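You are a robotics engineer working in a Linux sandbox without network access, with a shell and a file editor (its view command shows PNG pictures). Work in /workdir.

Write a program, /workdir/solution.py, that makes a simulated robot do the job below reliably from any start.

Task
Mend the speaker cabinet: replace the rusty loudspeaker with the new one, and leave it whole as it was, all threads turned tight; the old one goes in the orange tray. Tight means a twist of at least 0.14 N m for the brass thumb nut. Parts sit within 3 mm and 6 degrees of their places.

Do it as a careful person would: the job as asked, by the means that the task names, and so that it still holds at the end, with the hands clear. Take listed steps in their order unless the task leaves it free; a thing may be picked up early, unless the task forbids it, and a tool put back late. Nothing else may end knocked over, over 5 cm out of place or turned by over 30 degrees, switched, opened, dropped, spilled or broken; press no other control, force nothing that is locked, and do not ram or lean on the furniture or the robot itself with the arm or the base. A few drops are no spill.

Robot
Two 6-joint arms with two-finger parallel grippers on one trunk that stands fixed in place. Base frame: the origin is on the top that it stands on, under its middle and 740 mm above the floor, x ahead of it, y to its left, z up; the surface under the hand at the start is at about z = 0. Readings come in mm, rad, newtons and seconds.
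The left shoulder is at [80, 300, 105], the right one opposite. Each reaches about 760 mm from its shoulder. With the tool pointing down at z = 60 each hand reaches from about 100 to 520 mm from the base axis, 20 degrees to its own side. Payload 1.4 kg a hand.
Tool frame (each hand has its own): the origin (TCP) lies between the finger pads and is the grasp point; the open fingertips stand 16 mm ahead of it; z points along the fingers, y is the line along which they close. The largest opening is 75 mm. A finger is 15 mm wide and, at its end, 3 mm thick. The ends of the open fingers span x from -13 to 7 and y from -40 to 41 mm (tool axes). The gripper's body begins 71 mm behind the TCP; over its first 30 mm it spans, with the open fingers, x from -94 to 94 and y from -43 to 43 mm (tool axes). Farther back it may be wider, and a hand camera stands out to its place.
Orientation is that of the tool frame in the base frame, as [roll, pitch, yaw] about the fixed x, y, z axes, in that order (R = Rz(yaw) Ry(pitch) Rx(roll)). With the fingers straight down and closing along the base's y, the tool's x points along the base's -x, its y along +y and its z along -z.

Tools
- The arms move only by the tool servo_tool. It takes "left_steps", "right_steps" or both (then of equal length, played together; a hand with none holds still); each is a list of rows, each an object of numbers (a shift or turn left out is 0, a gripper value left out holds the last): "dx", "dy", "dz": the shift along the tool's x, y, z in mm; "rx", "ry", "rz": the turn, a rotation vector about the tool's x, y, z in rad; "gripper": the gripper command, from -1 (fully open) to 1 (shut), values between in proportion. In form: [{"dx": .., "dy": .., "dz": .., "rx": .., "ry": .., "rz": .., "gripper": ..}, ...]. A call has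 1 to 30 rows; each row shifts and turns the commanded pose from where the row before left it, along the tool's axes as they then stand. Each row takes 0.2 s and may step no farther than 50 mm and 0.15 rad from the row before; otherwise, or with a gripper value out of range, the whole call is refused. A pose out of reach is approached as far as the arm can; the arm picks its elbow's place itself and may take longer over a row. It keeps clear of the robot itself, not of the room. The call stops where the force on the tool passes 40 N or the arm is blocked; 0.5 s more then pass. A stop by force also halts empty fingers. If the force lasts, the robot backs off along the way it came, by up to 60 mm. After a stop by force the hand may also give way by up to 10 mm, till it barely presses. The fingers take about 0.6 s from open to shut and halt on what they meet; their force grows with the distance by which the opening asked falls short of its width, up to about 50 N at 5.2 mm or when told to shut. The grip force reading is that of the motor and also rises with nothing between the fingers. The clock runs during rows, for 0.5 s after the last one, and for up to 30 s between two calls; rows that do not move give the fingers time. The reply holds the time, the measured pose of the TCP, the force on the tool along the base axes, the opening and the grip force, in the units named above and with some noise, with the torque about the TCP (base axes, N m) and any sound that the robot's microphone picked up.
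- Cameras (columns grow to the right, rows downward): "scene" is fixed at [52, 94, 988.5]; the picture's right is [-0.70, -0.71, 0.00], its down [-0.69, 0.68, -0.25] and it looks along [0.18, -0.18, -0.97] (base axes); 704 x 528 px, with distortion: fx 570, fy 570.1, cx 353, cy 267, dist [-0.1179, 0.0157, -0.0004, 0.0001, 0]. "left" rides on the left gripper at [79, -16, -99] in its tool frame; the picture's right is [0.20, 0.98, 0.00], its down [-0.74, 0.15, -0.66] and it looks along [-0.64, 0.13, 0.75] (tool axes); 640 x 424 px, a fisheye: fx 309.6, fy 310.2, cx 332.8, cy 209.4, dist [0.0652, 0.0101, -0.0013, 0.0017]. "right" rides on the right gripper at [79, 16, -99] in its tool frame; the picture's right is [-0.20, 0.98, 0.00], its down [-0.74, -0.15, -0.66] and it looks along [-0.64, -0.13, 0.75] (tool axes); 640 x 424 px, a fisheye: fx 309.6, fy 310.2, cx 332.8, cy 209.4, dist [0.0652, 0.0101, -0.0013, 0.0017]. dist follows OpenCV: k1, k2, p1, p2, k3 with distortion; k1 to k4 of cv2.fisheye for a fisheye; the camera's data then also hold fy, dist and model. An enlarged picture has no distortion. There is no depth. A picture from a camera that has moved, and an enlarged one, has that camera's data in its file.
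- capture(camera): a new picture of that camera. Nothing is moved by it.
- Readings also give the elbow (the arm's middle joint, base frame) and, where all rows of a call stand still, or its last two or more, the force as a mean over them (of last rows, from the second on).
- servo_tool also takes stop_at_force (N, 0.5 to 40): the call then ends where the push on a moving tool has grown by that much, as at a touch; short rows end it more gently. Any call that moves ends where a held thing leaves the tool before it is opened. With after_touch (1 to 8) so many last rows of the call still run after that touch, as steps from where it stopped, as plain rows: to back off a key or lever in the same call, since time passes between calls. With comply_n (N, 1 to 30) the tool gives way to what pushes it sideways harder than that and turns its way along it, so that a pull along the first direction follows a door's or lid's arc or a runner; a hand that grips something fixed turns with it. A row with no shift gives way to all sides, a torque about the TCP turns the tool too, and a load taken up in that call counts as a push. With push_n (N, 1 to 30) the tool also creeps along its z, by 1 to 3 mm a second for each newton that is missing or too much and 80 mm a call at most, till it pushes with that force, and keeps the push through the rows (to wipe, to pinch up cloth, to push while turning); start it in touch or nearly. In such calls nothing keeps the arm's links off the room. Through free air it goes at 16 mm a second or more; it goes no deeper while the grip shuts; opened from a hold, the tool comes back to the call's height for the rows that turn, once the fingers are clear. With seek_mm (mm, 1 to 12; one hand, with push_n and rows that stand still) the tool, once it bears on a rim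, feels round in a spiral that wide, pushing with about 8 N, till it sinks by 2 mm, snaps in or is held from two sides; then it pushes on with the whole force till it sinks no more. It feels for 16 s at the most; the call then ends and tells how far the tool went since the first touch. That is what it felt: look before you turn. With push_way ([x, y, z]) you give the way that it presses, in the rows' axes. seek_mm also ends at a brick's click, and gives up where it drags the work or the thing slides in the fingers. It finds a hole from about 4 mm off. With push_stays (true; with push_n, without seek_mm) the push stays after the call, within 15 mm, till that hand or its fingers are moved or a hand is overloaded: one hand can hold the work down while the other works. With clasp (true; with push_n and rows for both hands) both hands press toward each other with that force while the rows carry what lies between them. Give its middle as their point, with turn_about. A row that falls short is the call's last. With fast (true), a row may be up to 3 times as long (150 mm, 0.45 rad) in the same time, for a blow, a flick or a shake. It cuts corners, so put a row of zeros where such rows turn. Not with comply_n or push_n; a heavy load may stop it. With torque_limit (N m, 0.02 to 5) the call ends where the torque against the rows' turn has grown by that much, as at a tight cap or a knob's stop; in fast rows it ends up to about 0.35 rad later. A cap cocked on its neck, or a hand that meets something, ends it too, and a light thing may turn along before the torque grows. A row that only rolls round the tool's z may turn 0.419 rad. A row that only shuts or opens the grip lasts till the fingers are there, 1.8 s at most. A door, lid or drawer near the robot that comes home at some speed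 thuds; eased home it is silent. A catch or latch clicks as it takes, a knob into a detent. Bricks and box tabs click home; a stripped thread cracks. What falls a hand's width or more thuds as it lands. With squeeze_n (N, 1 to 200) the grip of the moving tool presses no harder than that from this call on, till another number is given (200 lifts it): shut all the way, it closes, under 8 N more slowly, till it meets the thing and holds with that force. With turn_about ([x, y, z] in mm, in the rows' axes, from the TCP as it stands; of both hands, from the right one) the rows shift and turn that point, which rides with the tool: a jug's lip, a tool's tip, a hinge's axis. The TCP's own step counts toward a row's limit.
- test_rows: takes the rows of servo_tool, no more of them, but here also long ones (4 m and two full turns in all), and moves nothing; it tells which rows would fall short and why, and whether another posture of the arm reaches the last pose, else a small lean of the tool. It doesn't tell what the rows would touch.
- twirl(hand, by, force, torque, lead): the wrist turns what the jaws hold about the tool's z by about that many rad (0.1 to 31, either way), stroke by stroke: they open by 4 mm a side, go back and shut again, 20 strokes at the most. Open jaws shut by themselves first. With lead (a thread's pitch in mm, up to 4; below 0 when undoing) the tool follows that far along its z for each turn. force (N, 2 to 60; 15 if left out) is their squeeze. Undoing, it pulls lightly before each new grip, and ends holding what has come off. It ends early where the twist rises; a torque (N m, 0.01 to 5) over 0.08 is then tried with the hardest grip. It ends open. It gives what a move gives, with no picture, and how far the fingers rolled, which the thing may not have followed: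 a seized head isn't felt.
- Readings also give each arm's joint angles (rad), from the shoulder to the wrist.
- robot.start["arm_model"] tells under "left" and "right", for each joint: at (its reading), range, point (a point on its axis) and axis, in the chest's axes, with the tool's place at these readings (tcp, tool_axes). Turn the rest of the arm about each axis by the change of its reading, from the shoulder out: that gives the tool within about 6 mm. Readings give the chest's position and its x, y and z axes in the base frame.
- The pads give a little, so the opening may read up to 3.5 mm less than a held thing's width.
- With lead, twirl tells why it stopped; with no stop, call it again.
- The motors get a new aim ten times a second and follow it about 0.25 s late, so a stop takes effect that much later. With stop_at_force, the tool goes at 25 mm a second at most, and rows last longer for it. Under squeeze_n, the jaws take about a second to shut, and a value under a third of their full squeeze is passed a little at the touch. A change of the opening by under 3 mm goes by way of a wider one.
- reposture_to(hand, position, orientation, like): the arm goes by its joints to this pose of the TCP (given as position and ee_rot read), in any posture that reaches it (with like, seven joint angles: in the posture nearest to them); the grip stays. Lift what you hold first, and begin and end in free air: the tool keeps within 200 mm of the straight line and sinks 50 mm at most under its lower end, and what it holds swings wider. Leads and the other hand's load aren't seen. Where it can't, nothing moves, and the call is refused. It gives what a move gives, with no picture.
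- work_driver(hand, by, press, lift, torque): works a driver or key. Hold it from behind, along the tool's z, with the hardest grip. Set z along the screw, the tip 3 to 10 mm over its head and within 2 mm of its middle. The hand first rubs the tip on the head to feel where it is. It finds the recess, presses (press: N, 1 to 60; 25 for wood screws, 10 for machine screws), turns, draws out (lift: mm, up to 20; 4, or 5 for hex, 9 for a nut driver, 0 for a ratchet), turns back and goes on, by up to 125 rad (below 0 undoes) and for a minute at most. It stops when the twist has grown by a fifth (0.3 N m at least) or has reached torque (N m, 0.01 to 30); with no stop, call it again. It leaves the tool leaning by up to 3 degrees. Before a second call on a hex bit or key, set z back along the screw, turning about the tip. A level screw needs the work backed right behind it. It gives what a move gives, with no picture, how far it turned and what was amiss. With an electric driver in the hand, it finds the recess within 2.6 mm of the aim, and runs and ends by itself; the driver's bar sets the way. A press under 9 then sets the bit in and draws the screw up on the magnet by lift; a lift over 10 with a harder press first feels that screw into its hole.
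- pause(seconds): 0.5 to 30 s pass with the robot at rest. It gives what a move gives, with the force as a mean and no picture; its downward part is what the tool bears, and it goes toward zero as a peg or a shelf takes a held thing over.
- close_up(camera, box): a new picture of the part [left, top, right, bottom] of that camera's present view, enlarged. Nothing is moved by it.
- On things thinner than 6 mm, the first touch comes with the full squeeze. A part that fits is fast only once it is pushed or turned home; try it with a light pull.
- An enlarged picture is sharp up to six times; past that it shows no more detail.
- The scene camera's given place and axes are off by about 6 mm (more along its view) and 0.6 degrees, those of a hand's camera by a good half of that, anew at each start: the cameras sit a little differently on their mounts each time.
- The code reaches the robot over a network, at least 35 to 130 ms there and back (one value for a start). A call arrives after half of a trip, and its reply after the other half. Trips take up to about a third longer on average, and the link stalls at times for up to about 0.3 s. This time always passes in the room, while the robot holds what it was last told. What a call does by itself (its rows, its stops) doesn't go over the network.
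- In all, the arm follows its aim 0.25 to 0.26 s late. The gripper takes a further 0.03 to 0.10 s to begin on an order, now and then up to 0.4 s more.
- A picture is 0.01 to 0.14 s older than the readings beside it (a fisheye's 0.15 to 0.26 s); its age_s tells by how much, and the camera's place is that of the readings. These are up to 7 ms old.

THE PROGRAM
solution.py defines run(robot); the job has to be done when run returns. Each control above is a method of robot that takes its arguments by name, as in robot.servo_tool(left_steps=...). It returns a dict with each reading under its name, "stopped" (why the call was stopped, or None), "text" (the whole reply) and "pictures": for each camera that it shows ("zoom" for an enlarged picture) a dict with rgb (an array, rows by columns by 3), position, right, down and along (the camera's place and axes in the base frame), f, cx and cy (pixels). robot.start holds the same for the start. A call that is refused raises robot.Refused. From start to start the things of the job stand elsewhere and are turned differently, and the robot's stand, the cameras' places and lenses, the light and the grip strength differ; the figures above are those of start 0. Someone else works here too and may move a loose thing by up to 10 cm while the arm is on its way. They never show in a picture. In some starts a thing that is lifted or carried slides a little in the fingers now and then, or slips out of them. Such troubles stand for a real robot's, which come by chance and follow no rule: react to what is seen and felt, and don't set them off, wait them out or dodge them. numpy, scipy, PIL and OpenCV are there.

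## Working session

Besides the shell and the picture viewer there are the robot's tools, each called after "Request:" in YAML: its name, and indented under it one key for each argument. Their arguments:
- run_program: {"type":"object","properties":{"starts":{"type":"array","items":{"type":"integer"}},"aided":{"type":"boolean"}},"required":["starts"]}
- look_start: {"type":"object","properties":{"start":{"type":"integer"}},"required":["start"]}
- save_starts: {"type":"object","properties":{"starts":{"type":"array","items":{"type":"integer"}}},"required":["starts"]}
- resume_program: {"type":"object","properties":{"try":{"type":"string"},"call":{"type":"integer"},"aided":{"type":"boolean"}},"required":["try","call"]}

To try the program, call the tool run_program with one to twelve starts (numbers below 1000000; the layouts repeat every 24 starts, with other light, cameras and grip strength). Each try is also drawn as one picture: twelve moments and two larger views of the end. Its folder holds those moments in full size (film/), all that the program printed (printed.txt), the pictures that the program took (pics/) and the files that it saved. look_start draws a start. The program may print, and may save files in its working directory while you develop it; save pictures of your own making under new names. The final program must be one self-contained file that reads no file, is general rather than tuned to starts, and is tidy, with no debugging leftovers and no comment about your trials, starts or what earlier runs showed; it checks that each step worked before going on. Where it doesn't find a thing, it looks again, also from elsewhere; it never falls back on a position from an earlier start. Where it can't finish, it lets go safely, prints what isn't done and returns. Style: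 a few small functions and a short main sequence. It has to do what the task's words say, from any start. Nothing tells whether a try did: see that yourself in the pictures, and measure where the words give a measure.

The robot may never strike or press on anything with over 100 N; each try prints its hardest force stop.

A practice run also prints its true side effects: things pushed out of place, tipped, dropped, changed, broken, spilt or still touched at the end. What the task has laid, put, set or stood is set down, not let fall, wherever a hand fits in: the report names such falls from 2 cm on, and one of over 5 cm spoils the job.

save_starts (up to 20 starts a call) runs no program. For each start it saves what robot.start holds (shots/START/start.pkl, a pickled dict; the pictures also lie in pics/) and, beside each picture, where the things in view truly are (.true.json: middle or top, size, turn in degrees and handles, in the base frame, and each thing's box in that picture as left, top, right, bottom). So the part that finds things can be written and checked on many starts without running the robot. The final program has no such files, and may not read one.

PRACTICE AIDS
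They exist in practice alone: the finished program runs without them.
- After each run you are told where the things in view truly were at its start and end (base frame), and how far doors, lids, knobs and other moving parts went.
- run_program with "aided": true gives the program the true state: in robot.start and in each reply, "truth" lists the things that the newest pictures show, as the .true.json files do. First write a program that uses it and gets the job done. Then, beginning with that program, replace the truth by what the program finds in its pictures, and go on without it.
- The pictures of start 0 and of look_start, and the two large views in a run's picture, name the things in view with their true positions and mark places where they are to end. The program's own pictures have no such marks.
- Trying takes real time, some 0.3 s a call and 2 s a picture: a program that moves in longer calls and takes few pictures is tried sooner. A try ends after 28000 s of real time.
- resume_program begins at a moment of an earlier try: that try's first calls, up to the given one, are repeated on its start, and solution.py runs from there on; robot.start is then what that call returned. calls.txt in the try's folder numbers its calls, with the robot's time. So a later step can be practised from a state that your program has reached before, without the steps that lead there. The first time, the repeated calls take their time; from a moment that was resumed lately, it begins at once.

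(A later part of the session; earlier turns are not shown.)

```bash
cd /workdir/dev; ls; wc -l core.py job.py hook.py drop.py; cat core.py
```

```text
S.pkl
b1.py
core.py
core_v1.py
core_v2.py
core_v3.py
data.py
dbg.py
dr.py
drop.py
e1.py
e2.py
e3.py
e4.py
e5.py
e6.py
e7.py
e8.py
e9.py
fing.npy
fit0.py
fv.py
h1.py
h2.py
h3.py
hook.py
job.py
job_v1.py
job_v2.py
job_v3.py
lib0.py
logs.py
m1.py
m2.py
m3.py
mk
o1.py
o2.py
o3.py
o4.py
o5.py
o6.py
o7.py
o8.py
o9.py
off.py
r1.py
s1.py
s2.py
show.py
t1.py
t10.py
t11.py
t2.py
t3.py
t4.py
t5.py
t6.py
t7.py
t8.py
t9.py
viz.py
  526 core.py
  715 job.py
  100 hook.py
   49 drop.py
 1390 total
"""Swap the loudspeaker of a speaker cabinet with the right arm, guided by its hand camera."""
from contextlib import suppress
from dataclasses import dataclass
from typing import Callable

import cv2
import numpy as np
from scipy.ndimage import gaussian_filter1d
from scipy.optimize import least_squares
from scipy.spatial.transform import Rotation

UP = np.array([0.0, 0.0, 1.0])
TIP = 14.5
MOUNT_AXES = [[-0.20265, -0.73818, -0.64344], [0.97925, -0.15268, -0.13326], [0.00013, -0.6571, 0.7538]]
MOUNT_PLACE = [79.0, 16.0, -99.4]
BODY = [(x, y, -68) for x in (-94, -45, 15) for y in (-43, 0, 43)] + [(-94, -43, -101), (-94, 43, -101), (96, 16, -99), (79, 33, -99), (79, -1, -99), (83, 16, -80)]
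BRIGHT, RED, BRASS, BLUE, EITHER = range(5)
ANY_COLOUR = np.float32([1, 0.6, 0, 0.6])
CELL = 4.0
TABLE = np.moveaxis(np.mgrid[0:560:CELL, -800:240:CELL, 0:1], 0, -1)[:, :, 0]


class Trouble(Exception):
    """The job can't go on."""


class Upset(Trouble):
    """Something slipped, moved or didn't fit: the step has to be begun again."""


# ---------------------------------------------------------------- poses

def pose(place=(0, 0, 0), turn=(0, 0, 0)):
    T = np.eye(4)
    turn = np.asarray(turn, float)
    T[:3, :3] = cv2.Rodrigues(turn)[0] if turn.ndim == 1 else Rotation.from_matrix(turn).as_matrix()
    T[:3, 3] = place
    return T


def inverse(T):
    out = np.eye(4)
    out[:3, :3] = T[:3, :3].T
    out[:3, 3] = -T[:3, :3].T @ T[:3, 3]
    return out


def apply(T, points):
    return np.asarray(points) @ T[:3, :3].T + T[:3, 3]


def turn_of(T):
    return Rotation.from_matrix(T[:3, :3]).as_rotvec()


def yaw_of(T):
    return np.arctan2(T[1, 0], T[0, 0])


def gap(A, B):
    """Shift and turn, in the outer axes, that take pose A to pose B."""
    return np.r_[B[:3, 3] - A[:3, 3], turn_of(B @ inverse(A))]


def flat(place, yaw=0.0):
    return pose(place, yaw * UP)


def hanging(place, yaw=0.0, lean=0.0):
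    """Hand pose with the fingers down; at yaw 0 the camera is on the robot's side."""
    return flat(place, yaw) @ pose(turn=(0, np.pi - lean, 0))


def raised(T, height):
    return pose(height * UP) @ T


def lean_of(hold):
    """How far the hand leans while a thing, held at this pose in its frame, is upright."""
    return np.arctan2(-hold[0, 2], -hold[2, 2])


def between(A, B, stride):
    """Evenly spaced poses on the straight way from A to B."""
    way = gap(A, B)
    count = int(np.ceil(max(np.linalg.norm(way[:3]) / stride, np.linalg.norm(way[3:]) / 0.135, 1)))
    return [pose(A[:3, 3] + s * way[:3], s * way[3:]) @ pose(turn=A[:3, :3]) for s in np.arange(1, count + 1) / count]


def wrap(angle, period=2 * np.pi):
    return (angle + period / 2) % period - period / 2


# ---------------------------------------------------------------- outlines
# An outline has one row per sample: point, tangent, and the colour channel that rises to the tangent's left.

def line(a, b, channel, n):
    a, b = np.array(a, float), np.array(b, float)
    share = (np.arange(n)[:, None] + 0.5) / n
    return np.c_[a + (b - a) * share, np.tile((b - a) / np.linalg.norm(b - a), (n, 1)), np.full(n, channel)]


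def circle(centre, radius, channel, n, sense=1):
    angle = (np.arange(n) + 0.5) * 2 * np.pi / n
    out = np.c_[np.cos(angle), np.sin(angle), 0 * angle]
    return np.c_[centre + radius * out, sense * np.cross(UP, out), np.full(n, channel)]


def near_rim(eye, radius, height, n):
    rim = circle((0, 0, height), radius, EITHER, n)
    return rim[rim[:, :2] @ eye[:2] > 3 * radius ** 2]


def drum(eye, radius, bottom, top, channel, n):
    """Silhouette of a cylinder about z, seen from any side."""
    parts, bearing, off = [], np.arctan2(eye[1], eye[0]), np.hypot(*eye[:2])
    for z in (bottom, top):
        rim = circle((0, 0, z), radius, channel, n, np.sign(eye[2] - z))
        parts.append(rim[(rim[:, :2] @ eye[:2] > radius ** 2) == ((eye[2] > z) != (z == top))])
    for side in (-1, 1):
        ends = apply(flat((0, 0, 0), bearing + side * np.arccos(radius / max(off, radius))), [(radius, 0, bottom), (radius, 0, top)])
        parts.append(line(*ends[::side], channel, int(n * (top - bottom) / (6.3 * radius) * off / np.linalg.norm(eye))))
    return np.vstack(parts)


def beside(rows, eye, height, radius):
    """The rows that show beside a disc about z."""
    share = (height - rows[:, 2:3]) / (eye[2] - rows[:, 2:3])
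    return rows[np.linalg.norm(rows[:, :2] + (eye[:2] - rows[:, :2]) * share, axis=1) > radius]


def cabinet_outline(eye):
    parts = [drum(eye, 51.57, 12.1, 16.7, BRIGHT, 72) * (1, 1, 1, -1, -1, -1, 1)]
    for out, far, half in (((1, 0, 0), 105, 75), ((0, 1, 0), 75, 105), ((-1, 0, 0), 105, 75), ((0, -1, 0), 75, 105)):
        out = np.array(out, float)
        along, side = np.cross(UP, out), eye @ out

        def rounded(axis, radius):
            sight = np.array([axis - side, 30.64 - eye[2]])
            sight *= radius / np.linalg.norm(sight)
            return (axis - sight[1]) * out + (30.64 + sight[0]) * UP

        if side < far:
            mid = rounded(far - 1.36, 1.36)
            parts.append(line(mid - along * (half - 4), mid + along * (half - 4), RED, half // 2))
        mid = (far - 7.95) * out + 12.1 * UP if side < far - 8 else rounded(far - 6.59, -1.36)
        parts.append(line(mid - along * (half - 16), mid + along * (half - 16), BRIGHT, half // 4))
    label = [(-90, -63.55, 12.1), (-20, -63.55, 12.1), (-20, -54.5, 12.1), (-90, -54.5, 12.1)]
    parts += [line(label[i], label[(i + 1) % 4], BRIGHT, (14, 3)[i % 2]) for i in range(4) if i or eye[1] > -75]
    return np.vstack(parts)


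def nut_outline(eye):
    parts = [drum(eye, 10.87, 3.75, 13, BRASS, 96), beside(drum(eye, 6.9, 0, 3.7, BRASS, 60), eye, 3.75, 11.5)]
    slant = (eye[2] - 8) / np.linalg.norm(eye)
    if slant > 0.2:
        parts += [near_rim(eye, 10.87, 13, 48), circle((0, 0, 13), 2.8, EITHER, 40)]
    if slant < -0.2:
        parts[0] = beside(parts[0], eye, 0, 6.9)
        parts += [near_rim(eye, 10.87, 3.75, 48), near_rim(eye, 6.9, 3.75, 48), near_rim(eye, 6.9, 0, 48), circle((0, 0, 0), 3.7, EITHER, 24)]
    return np.vstack(parts)


def bar_outline(eye):
    parts = [circle((x, 0, 9), 4, EITHER, 24) for x in (-60, 60)]
    corners = np.array([(-68, -10), (68, -10), (71, -7), (71, 7), (68, 10), (-68, 10), (-71, 7), (-71, -7)])
    for a, b, n in zip(corners, np.roll(corners, -1, 0), (30, 3, 12, 3) * 2):
        z = 0 if (eye[:2] - a) @ (b[1] - a[1], a[0] - b[0]) > 0 else 9
        parts.append(line((*a, z), (*b, z), EITHER, n))
    return np.vstack(parts)


def speaker_outline(eye, disc=EITHER):
    flange = np.vstack([drum(eye, 46, 0, 2.5, EITHER, 96), circle((0, 0, 5), 39.6, EITHER, 24)])
    magnet = np.vstack([circle((0, 0, z), 21.7, EITHER, 40) for z in (33.2, 36.3)])
    facing = magnet[:, :2] @ eye[:2] > 1000
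    return np.vstack([circle((0, 0, 38), 17, disc, 48), magnet[facing == (magnet[:, 2] < 35)], beside(beside(flange, eye, 38, 24), eye, 21, 24)])


def new_speaker_outline(eye):
    return speaker_outline(eye, BLUE)


def tray_outline(eye):
    parts = []
    for out, far, half in (((1, 0, 0), 64, 70), ((0, 1, 0), 80, 54), ((-1, 0, 0), 64, 70), ((0, -1, 0), 80, 54)):
        out = np.array(out, float)
        mid = far * out + 24 * UP if eye @ out < far + 0.15 * eye[2] else (far - 4) * out
        parts.append(line(mid - np.cross(UP, out) * half, mid + np.cross(UP, out) * half, RED, half // 2))
    return np.vstack(parts)


def finger_outline(eye):
    edges = [((5.35, -37.5, 14.5), (-3.85, -37.5, 14.5)), ((-5.68, -37.52, 14.02), (-24.35, -38.19, -4.59)),
             ((7.11, -43.34, -7.65), (5.68, -41.05, 13.93)), ((7.98, -46.41, -20.9), (7.74, -45.21, -17.27)),
             ((-3.19, 37.5, 14.32), (5.59, 37.5, 14.48)), ((-25.36, 38.25, -6.11), (-5.32, 37.52, 14.12)),
             ((5.7, 41.05, 13.64), (7.28, 44.25, -10.18)), ((7.56, 45.01, -14.53), (7.83, 46.42, -18.56))]
    return np.vstack([line(a, b, BRIGHT, 14) for a, b in edges])


def hand_hulls(opening):
    """Convex pieces, in the hand's frame, that cover the fingers and the gripper's body."""
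    hulls = [[(x, y, -60) for x in (14, -95) for y in np.linspace(-70, 70, 8)]]
    for side in (-1, 1):
        tip = [(x, y, TIP + 1) for x in (6.5, -5) for y in (-0.6, 4.4)]
        waist = [(x, y, -12) for x in (8.5, -31) for y in (-0.6, 8)]
        root = [(x, y, -60) for x in (12, -60) for y in (-0.6, 30)]
        hulls += [[(x, side * (y + opening / 2), z) for x, y, z in part] for part in (tip + waist, waist + root)]
    return hulls


def finger_points(opening):
    z = np.linspace(-60, TIP, 14)
    back, front, thick = (np.interp(z, (-60, -12, TIP), ends) for ends in ((-60, -31, -5), (12, 8.5, 6), (20, 8, 4)))
    return np.vstack([np.c_[x, side * (opening / 2 + y), z] for x in np.linspace(back, front, 5) for y in (0 * z, thick) for side in (-1, 1)])


# ---------------------------------------------------------------- pictures

def project(pic, points):
    x, y, z = np.moveaxis(points, -1, 0)
    if pic.get("model") == "fisheye":
        r = np.hypot(x, y) + 1e-9
        angle = np.arctan2(r, z)
        scale = angle * np.polyval([*pic["dist"][::-1], 1], angle ** 2) / r
    else:
        scale = 1 / np.maximum(z, 1.0)
        if "dist" in pic:
            k = pic["dist"]
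            scale = scale * np.polyval([k[4], k[1], k[0], 1], np.minimum((x * x + y * y) * scale ** 2, 1.0))
    return np.stack([pic["cx"] + pic["f"] * x * scale, pic["cy"] + pic.get("fy", pic["f"]) * y * scale], -1)


def sample(image, pixels):
    pixels = pixels.astype(np.float32)
    return cv2.remap(image, pixels[..., 0], pixels[..., 1], cv2.INTER_LINEAR)


class View:
    """A picture, its camera's pose, and a mask of what isn't hidden."""

    def __init__(self, pic, camera):
        self.pic, self.camera = pic, camera
        red, green, blue = np.moveaxis(pic["rgb"].astype(np.float32), -1, 0)
        brass = 150 * (red + green - 2 * blue) / (red + green + 16)
        self.channels = np.dstack([(red + green + blue) / 3, 2 * (red - green), brass, blue - red])
        self.clear = np.zeros(red.shape, np.uint8)
        self.clear[4:-4, 4:-4] = 1

    def pixels(self, points, frame=np.eye(4)):
        return project(self.pic, apply(inverse(self.camera) @ frame, points))

    def hide(self, frame, hulls):
        for hull in hulls:
            corners = np.clip(self.pixels(np.array(hull, float), frame), -5000, 5000)
            cv2.fillConvexPoly(self.clear, cv2.convexHull(np.int32(corners)), 0)
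        return self

    def edges(self, frame, outline, reach):
        """For each sample: the best edge within `reach` pixels, its normal, its weight, and whether it is in view."""
        at = self.pixels(outline[:, :3], frame)
        along = self.pixels(outline[:, :3] + 0.1 * outline[:, 3:6], frame) - at
        along /= np.linalg.norm(along, axis=1, keepdims=True) + 1e-12
        normal = along[:, ::-1] * (1, -1)
        step = 1.0 if reach > 5 else 0.5
        offsets = np.arange(-reach - 2, reach + 2.1, step)
        grid = at[:, None] + offsets[:, None] * normal[:, None]
        values = sum(sample(self.channels, grid + k * along[:, None]) for k in range(-2, 3)) / 5
        rows, channel = np.arange(len(at)), outline[:, 6:].astype(int)
        slopes = gaussian_filter1d(values, (0.8 if reach < 8 else 1.3) / step, axis=1, order=1) / step
        slope = np.where(channel == EITHER, np.linalg.norm(slopes * ANY_COLOUR, axis=2), slopes[rows, :, channel[:, 0] % EITHER])
        contrast = slope / np.where(channel == BRASS, 70, gaussian_filter1d(values[..., BRIGHT], 2 / step) + 15)
        peak = (slope >= np.roll(slope, -1, 1)) & (slope > np.roll(slope, 1, 1)) & (abs(offsets) <= reach)
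        peak &= sample(self.clear, grid) > 0
        merit = np.where(peak, (np.minimum(contrast, 0.12) + 0.1 * contrast) * np.exp(-0.5 * (offsets / reach) ** 2), -1)
        best = np.clip(merit.argmax(1), 1, len(offsets) - 2)
        a, b, c = (slope[rows, best + k] for k in (-1, 0, 1))
        offset = offsets[best] + step * np.clip(0.5 * (a - c) / np.minimum(a - 2 * b + c, -1e-6), -1, 1)
        shown = sample(self.clear, at[:, None])[:, 0] > 0
        weight = shown * peak[rows, best] * np.clip((contrast[rows, best] - 0.02) / 0.04, 0, 1)
        return at + offset[:, None] * normal, normal, weight, shown

    def candidates(self, outline, centre, span, frames, cell, count=4):
        """The frames, shifted level to within `span` of a centre, whose outlines match the picture best."""
        eye = self.camera[:3, 3] - centre
        shapes = [outline(apply(inverse(frame), eye)) for frame in frames]
        n = int(span / cell)
        rim = int(max(abs(apply(frame, shape[:, :3])[:, :2]).max() for frame, shape in zip(frames, shapes)) / cell) + 2
        ticks = np.arange(-n - rim, n + rim + 1) * cell
        plane = np.dstack([*np.meshgrid(ticks, ticks, indexing="ij"), np.zeros((len(ticks),) * 2)]) + centre
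        layers, scores = {}, []

        def layer(level, channel):
            if (level, channel) not in layers:
                at = self.pixels(plane + level * UP)
                image, shown = cv2.GaussianBlur(sample(self.channels, at), (0, 0), 1), cv2.erode(sample(self.clear, at), None)
                scale = 0.06 * (70 if channel == BRASS else image[..., BRIGHT] + 15)
                slopes = np.array(np.gradient(image, axis=(0, 1))) * (shown / scale)[..., None]
                strongest = np.argmax(np.hypot(*slopes) * (ANY_COLOUR if channel == EITHER else np.eye(4)[channel]), -1)
                layers[level, channel] = [*np.take_along_axis(slopes, strongest[None, ..., None], -1)[..., 0], shown]
            return layers[level, channel]

        for frame, shape in zip(frames, shapes):
            shape = shape[::len(shape) // 70 + 1]
            total, seen = np.zeros((2, 2 * n + 1, 2 * n + 1), np.float32)
            points, along = apply(frame, shape[:, :3]), shape[:, 3:6] @ frame[:3, :3].T
            along = along[:, :2] - along[:, 2:] * eye[:2] / eye[2] + 1e-9
            along /= np.linalg.norm(along, axis=1, keepdims=True)
            for (i, j, k), (tx, ty), channel in zip(np.int32(np.round(points / cell)) + (rim, rim, 0), along.tolist(), shape[:, 6]):
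                gx, gy, shown = (part[i:i + 2 * n + 1, j:j + 2 * n + 1] for part in layer(k * cell, int(channel)))
                across = gy * tx - gx * ty
                total += np.clip((abs(across) if channel == EITHER else across) - 1.5 * abs(gx * tx + gy * ty), 0, 1)
                seen += shown
            scores.append(total / np.maximum(seen, 0.6 * len(shape)))
        scores, axes, found = np.array(scores), np.array(frames)[:, :3, 2], []
        for _ in range(count):
            k, i, j = np.unravel_index(scores.argmax(), scores.shape)
            found.append((pose(plane[i + rim, j + rim]) @ frames[k], scores[k, i, j]))
            scores[axes @ axes[k] > 0.9, max(i - 5, 0):i + 6, max(j - 5, 0):j + 6] = 0
        return found

    def tints(self):
        """The tint of each cell of TABLE, and which cells are in view."""
        at = self.pixels(TABLE)
        logs = np.log(sample(cv2.GaussianBlur(self.pic["rgb"], (0, 0), 1), at) + np.float32(4))
        return logs[..., 1:2] - logs[..., ::2], (sample(self.clear, at) > 0) & (apply(inverse(self.camera), TABLE)[..., 2] > 0)

    def spoke_turn(self, frame):
        """How far a speaker's six spokes are turned from its frame's x."""
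        ring = circle((0, 0, 12), 33, BRIGHT, 120)[:, :3]
        facing = np.maximum(ring[:, :2] @ apply(inverse(frame), self.camera[:3, 3])[:2], 0)
        light = np.log(sample(self.channels, self.pixels(ring, frame)[None])[0, :, BRIGHT] + 10)
        spoke = facing * (light > np.mean(np.percentile(light[facing > 0], (15, 75))))
        return np.angle(spoke @ (ring[:, 0] + 1j * ring[:, 1]) ** 6) / 6


def fit(views, guess, outline, doubt, reach, axes=np.eye(4)):
    """Fit a thing's outline to the edges in the views. `doubt` is the guess's spread along and about `axes`.

    Returns the pose and the share of the visible outline that lies on an edge."""
    x, prior = np.zeros(6), np.diag(1 / np.square(doubt))

    def placed(x):
        return guess @ axes @ pose(x[:3], x[3:]) @ inverse(axes)

    def misses(x):
        frame = placed(x)
        return np.concatenate([((v.pixels(o[:, :3], frame) - e[0]) * e[1]).sum(1) for v, o, e in zip(views, shapes, found)])

    for span in [s for s in (40, 28, 20, 14, 9, 6, 4, 3, 3) if s <= reach]:
        shapes = [outline(apply(inverse(placed(x)), v.camera[:3, 3])) for v in views]
        found = [v.edges(placed(x), o, span) for v, o in zip(views, shapes)]
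        weight, shown = (np.concatenate([e[k] for e in found]) for k in (2, 3))
        miss = misses(x)
        slope = np.stack([(misses(x + d) - miss) * 1e4 for d in np.eye(6) * 1e-4], 1)
        for tolerance in (0.6, 0.35, 0.25, 0.2):
            w = weight / (1 + (miss / (span * tolerance)) ** 2) ** 2 / (0.3 * span) ** 2
            change = -np.linalg.solve(slope.T @ (slope * w[:, None]) + prior, slope.T @ (w * miss) + prior @ x)
            x, miss = x + change, miss + slope @ change
    near = abs(miss) < np.where(np.vstack(shapes)[:, 6] == BRASS, 2, 1.2)
    return placed(x), (weight * near).sum() / max(shown.sum(), 0.35 * len(shown))


def best(results):
    return max(results, key=lambda result: result[1])


def search(views, guess, outline, doubt, reach, spread):
    """The best fit from a small grid of starting places."""
    starts = [guess @ pose((x, y, 0)) for x in (0, -spread, spread) for y in (0, -spread, spread)]
    return best(fit(views, start, outline, doubt, reach) for start in starts)


# ---------------------------------------------------------------- the arm

class Arm:
    """The right arm, moved by where its fingers truly are rather than where they are read."""

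    def __init__(self, robot):
        self.robot, self.reply = robot, robot.start
        model = robot.start["arm_model"]["right"]
        self.used = [i for i, axis in enumerate(model["axis"]) if any(axis)]
        chest = np.array(robot.start["chest position"])
        self.axes = np.array(model["axis"])[self.used]
        self.axes /= np.linalg.norm(self.axes, axis=1, keepdims=True)
        self.pivots = np.array(model["point"])[self.used] + chest
        self.home, self.limits = np.array(model["at"])[self.used], np.array(model["range"])[self.used]
        self.home_tool = pose(model["tcp"] + chest, np.transpose(model["tool_axes"]))
        self.wrist = [self.pivots[4] - 43 * self.axes[4] + a * self.axes[3] + b * UP for a in (-29, 29) for b in (-29, 29)]
        self.errors = np.zeros(20)
        self.mount = pose(MOUNT_PLACE, MOUNT_AXES)

    def chain(self, joints):
        frames = [np.eye(4)]
        for axis, pivot, angle in zip(self.axes, self.pivots, joints - self.home):
            frames.append(frames[-1] @ pose(pivot, axis * angle) @ pose(-pivot))
        return frames[1:]

    def read_at(self, joints):
        return self.chain(joints)[-1] @ self.home_tool

    def bearing(self, place):
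        return np.arctan2(*(place[:2] - self.pivots[0, :2])[::-1])

    def true_at(self, joints, errors=None):
        """The hand's pose with joint offsets, sag, and small errors of base and tool."""
        e = self.errors if errors is None else errors
        sag = np.r_[0, e[18:20] * (np.sin(joints[1]) - 0.3, np.sin(joints[1] + joints[2]) - 1), 0, 0, 0]
        return pose(e[6:9], e[9:12]) @ self.read_at(joints + e[:6] + sag) @ pose(e[12:15], e[15:18])

    def solve(self, target, model, joints=None):
        """Joint angles at which `model` gives the target, or None."""
        if joints is None:
            bearing = self.bearing(target[:, 3])
            joints = np.array([bearing, 0.3, 1.6, 1.25, 1.57, wrap(bearing + np.pi - yaw_of(target))])
        for _ in range(25):
            here = model(joints)
            miss = gap(here, target)
            if abs(miss * (1, 1, 1, 300, 300, 300)).max() < 0.01:
                return joints
            frames = self.chain(joints)
            axes = np.array([f[:3, :3] @ a for f, a in zip(frames, self.axes)])
            arms = here[:3, 3] - np.array([apply(f, p) for f, p in zip(frames, self.pivots)])
            change = np.linalg.lstsq(np.c_[np.cross(axes, arms), axes].T, miss, rcond=None)[0]
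            joints = joints + change / max(1, abs(change).max() / 0.4)
        return None

    def posture(self, target, joints):
        """Joint angles for a pose; where the wrist can't bend far enough, the hand leans outward instead."""
        bearing = self.bearing(target[:, 3])
        axis = np.array([np.sin(bearing), -np.cos(bearing), 0])
        for lean in np.arange(0, 0.7, 0.012):
            found = self.solve(pose(target[:3, 3], lean * axis) @ pose(turn=target[:3, :3]), self.true_at, joints)
            if found is not None and found[3] < self.limits[3, 1] - 0.015 and found[2] > 0.45:
                return found
        raise Trouble("a pose is out of reach")

    def slack(self, joints):
        return min((joints - self.limits[:, 0]).min(), (self.limits[:, 1] - joints).min())

    def arc(self, start, end, stride=25.0, turn=0.13, lead=1.0):
        """Poses on the way round the arm's base; with `lead` under 1 the hand turns early, over 1 late."""
        def polar(T):
            bearing = self.bearing(T[:, 3])
            tilt = (flat((0, 0, 0), -bearing) @ T @ hanging((0, 0, 0)))[:3, :3]
            return np.r_[bearing, np.hypot(*(T[:2, 3] - self.pivots[0, :2])), T[2, 3], Rotation.from_matrix(tilt).as_euler("ZYX")]

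        def along(share):
            state = a + (b - a) * np.repeat([share, share ** lead if lead >= 1 else 1 - (1 - share) ** (1 / lead)], 3)
            tilt = pose((state[1], 0, state[2]), Rotation.from_euler("ZYX", state[3:]).as_matrix())
            return flat((*self.pivots[0, :2], 0), state[0]) @ tilt @ hanging((0, 0, 0))

        a, b = polar(start), polar(end)
        length = np.linalg.norm((b - a)[:3] * (max(a[1], b[1]), 1, 1))
        angle = abs(b[0] - a[0]) + np.linalg.norm((b - a)[3:]) * max(lead, 1 / lead)
        count = int(max(length / stride, angle / turn)) + 1
        return [along(k / count) for k in range(1, count + 1)]

    def joints(self):
        turn = Rotation.from_euler("xyz", self.reply["right_ee_rot"]).as_matrix()
        coarse = np.array(self.reply["right_joint angles"])[self.used]
        fine = self.solve(pose(self.reply["right_position"], turn), self.read_at, coarse)
        return coarse if fine is None else fine

    def hand(self):
        return self.true_at(self.joints())

    def opening(self):
        return self.reply["right_gripper_width"]

    def push(self):
        return self.reply["right_force"][2]

    def twist(self):
        return self.reply["right_moment"][2]

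    def call(self, rows, **options):
        self.reply = self.robot.servo_tool(right_steps=rows, **options)
        return self.reply["stopped"]

    def follow(self, poses, **options):
        """Go through the poses, one a row; returns why the move was stopped, if it was."""
        joints, rows = self.joints(), []
        last = self.read_at(joints)
        for target in poses:
            joints = self.posture(target, joints)
            step = inverse(last) @ self.read_at(joints)
            rows.append(dict(zip(("dx", "dy", "dz", "rx", "ry", "rz"), map(float, np.r_[step[:3, 3], turn_of(step)]))))
            last = last @ step
        for first in range(0, len(rows), 30):
            if self.call(rows[first:first + 30], **options):
                break
        return self.reply["stopped"]

    def move(self, target, stride=25.0, **options):
        return self.follow(between(self.hand(), target, stride), **options)

    def grip(self, opening, **options):
        self.call([{"gripper": float(np.clip(1 - opening / 37.5, -1, 1))}, {}], **options)

    def picture(self, box=None):
        if box is None:
            return self.robot.capture(camera="right")["pictures"]["right"]
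        return self.robot.close_up(camera="right", box=[int(v) for v in box])["pictures"]["zoom"]

    def view(self, pic, joints):
        hand = self.true_at(joints)
        return View(pic, hand @ self.mount).hide(hand, hand_hulls(self.opening()))

    def calibrate(self, sightings, cabinet):
        """Fit the arm's errors to (joints, hand pose in the cabinet's frame) pairs.

        Returns the cabinet's pose and the largest miss in mm."""
        doubt = np.r_[0.01, 0.015, 0.02, 0.04, 0.04, 0.05, [30] * 3, [0.008] * 3, [1.5] * 3, [0.007] * 3, 0.02, 0.02]

        def misses(x):
            frame = flat((x[20], x[21], 0), x[22])
            seen = [gap(self.true_at(q, x[:20]), frame @ hand) / np.r_[[0.5] * 3, [0.0025] * 3] for q, hand in sightings]
            anchor = gap(self.true_at(self.home, x[:20]), self.home_tool)[:3] / 5
            return np.r_[np.concatenate(seen), x[:20] / doubt, anchor]

        start = np.r_[self.errors, cabinet[:2, 3], yaw_of(cabinet)]
        x = least_squares(misses, start, x_scale=np.r_[doubt, 5, 5, 0.05], loss="soft_l1", f_scale=2, max_nfev=25).x
        self.errors, cabinet = x[:20], flat((x[20], x[21], 0), x[22])
        return cabinet, max(np.linalg.norm(gap(self.true_at(q), cabinet @ hand)[:3]) for q, hand in sightings)
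```

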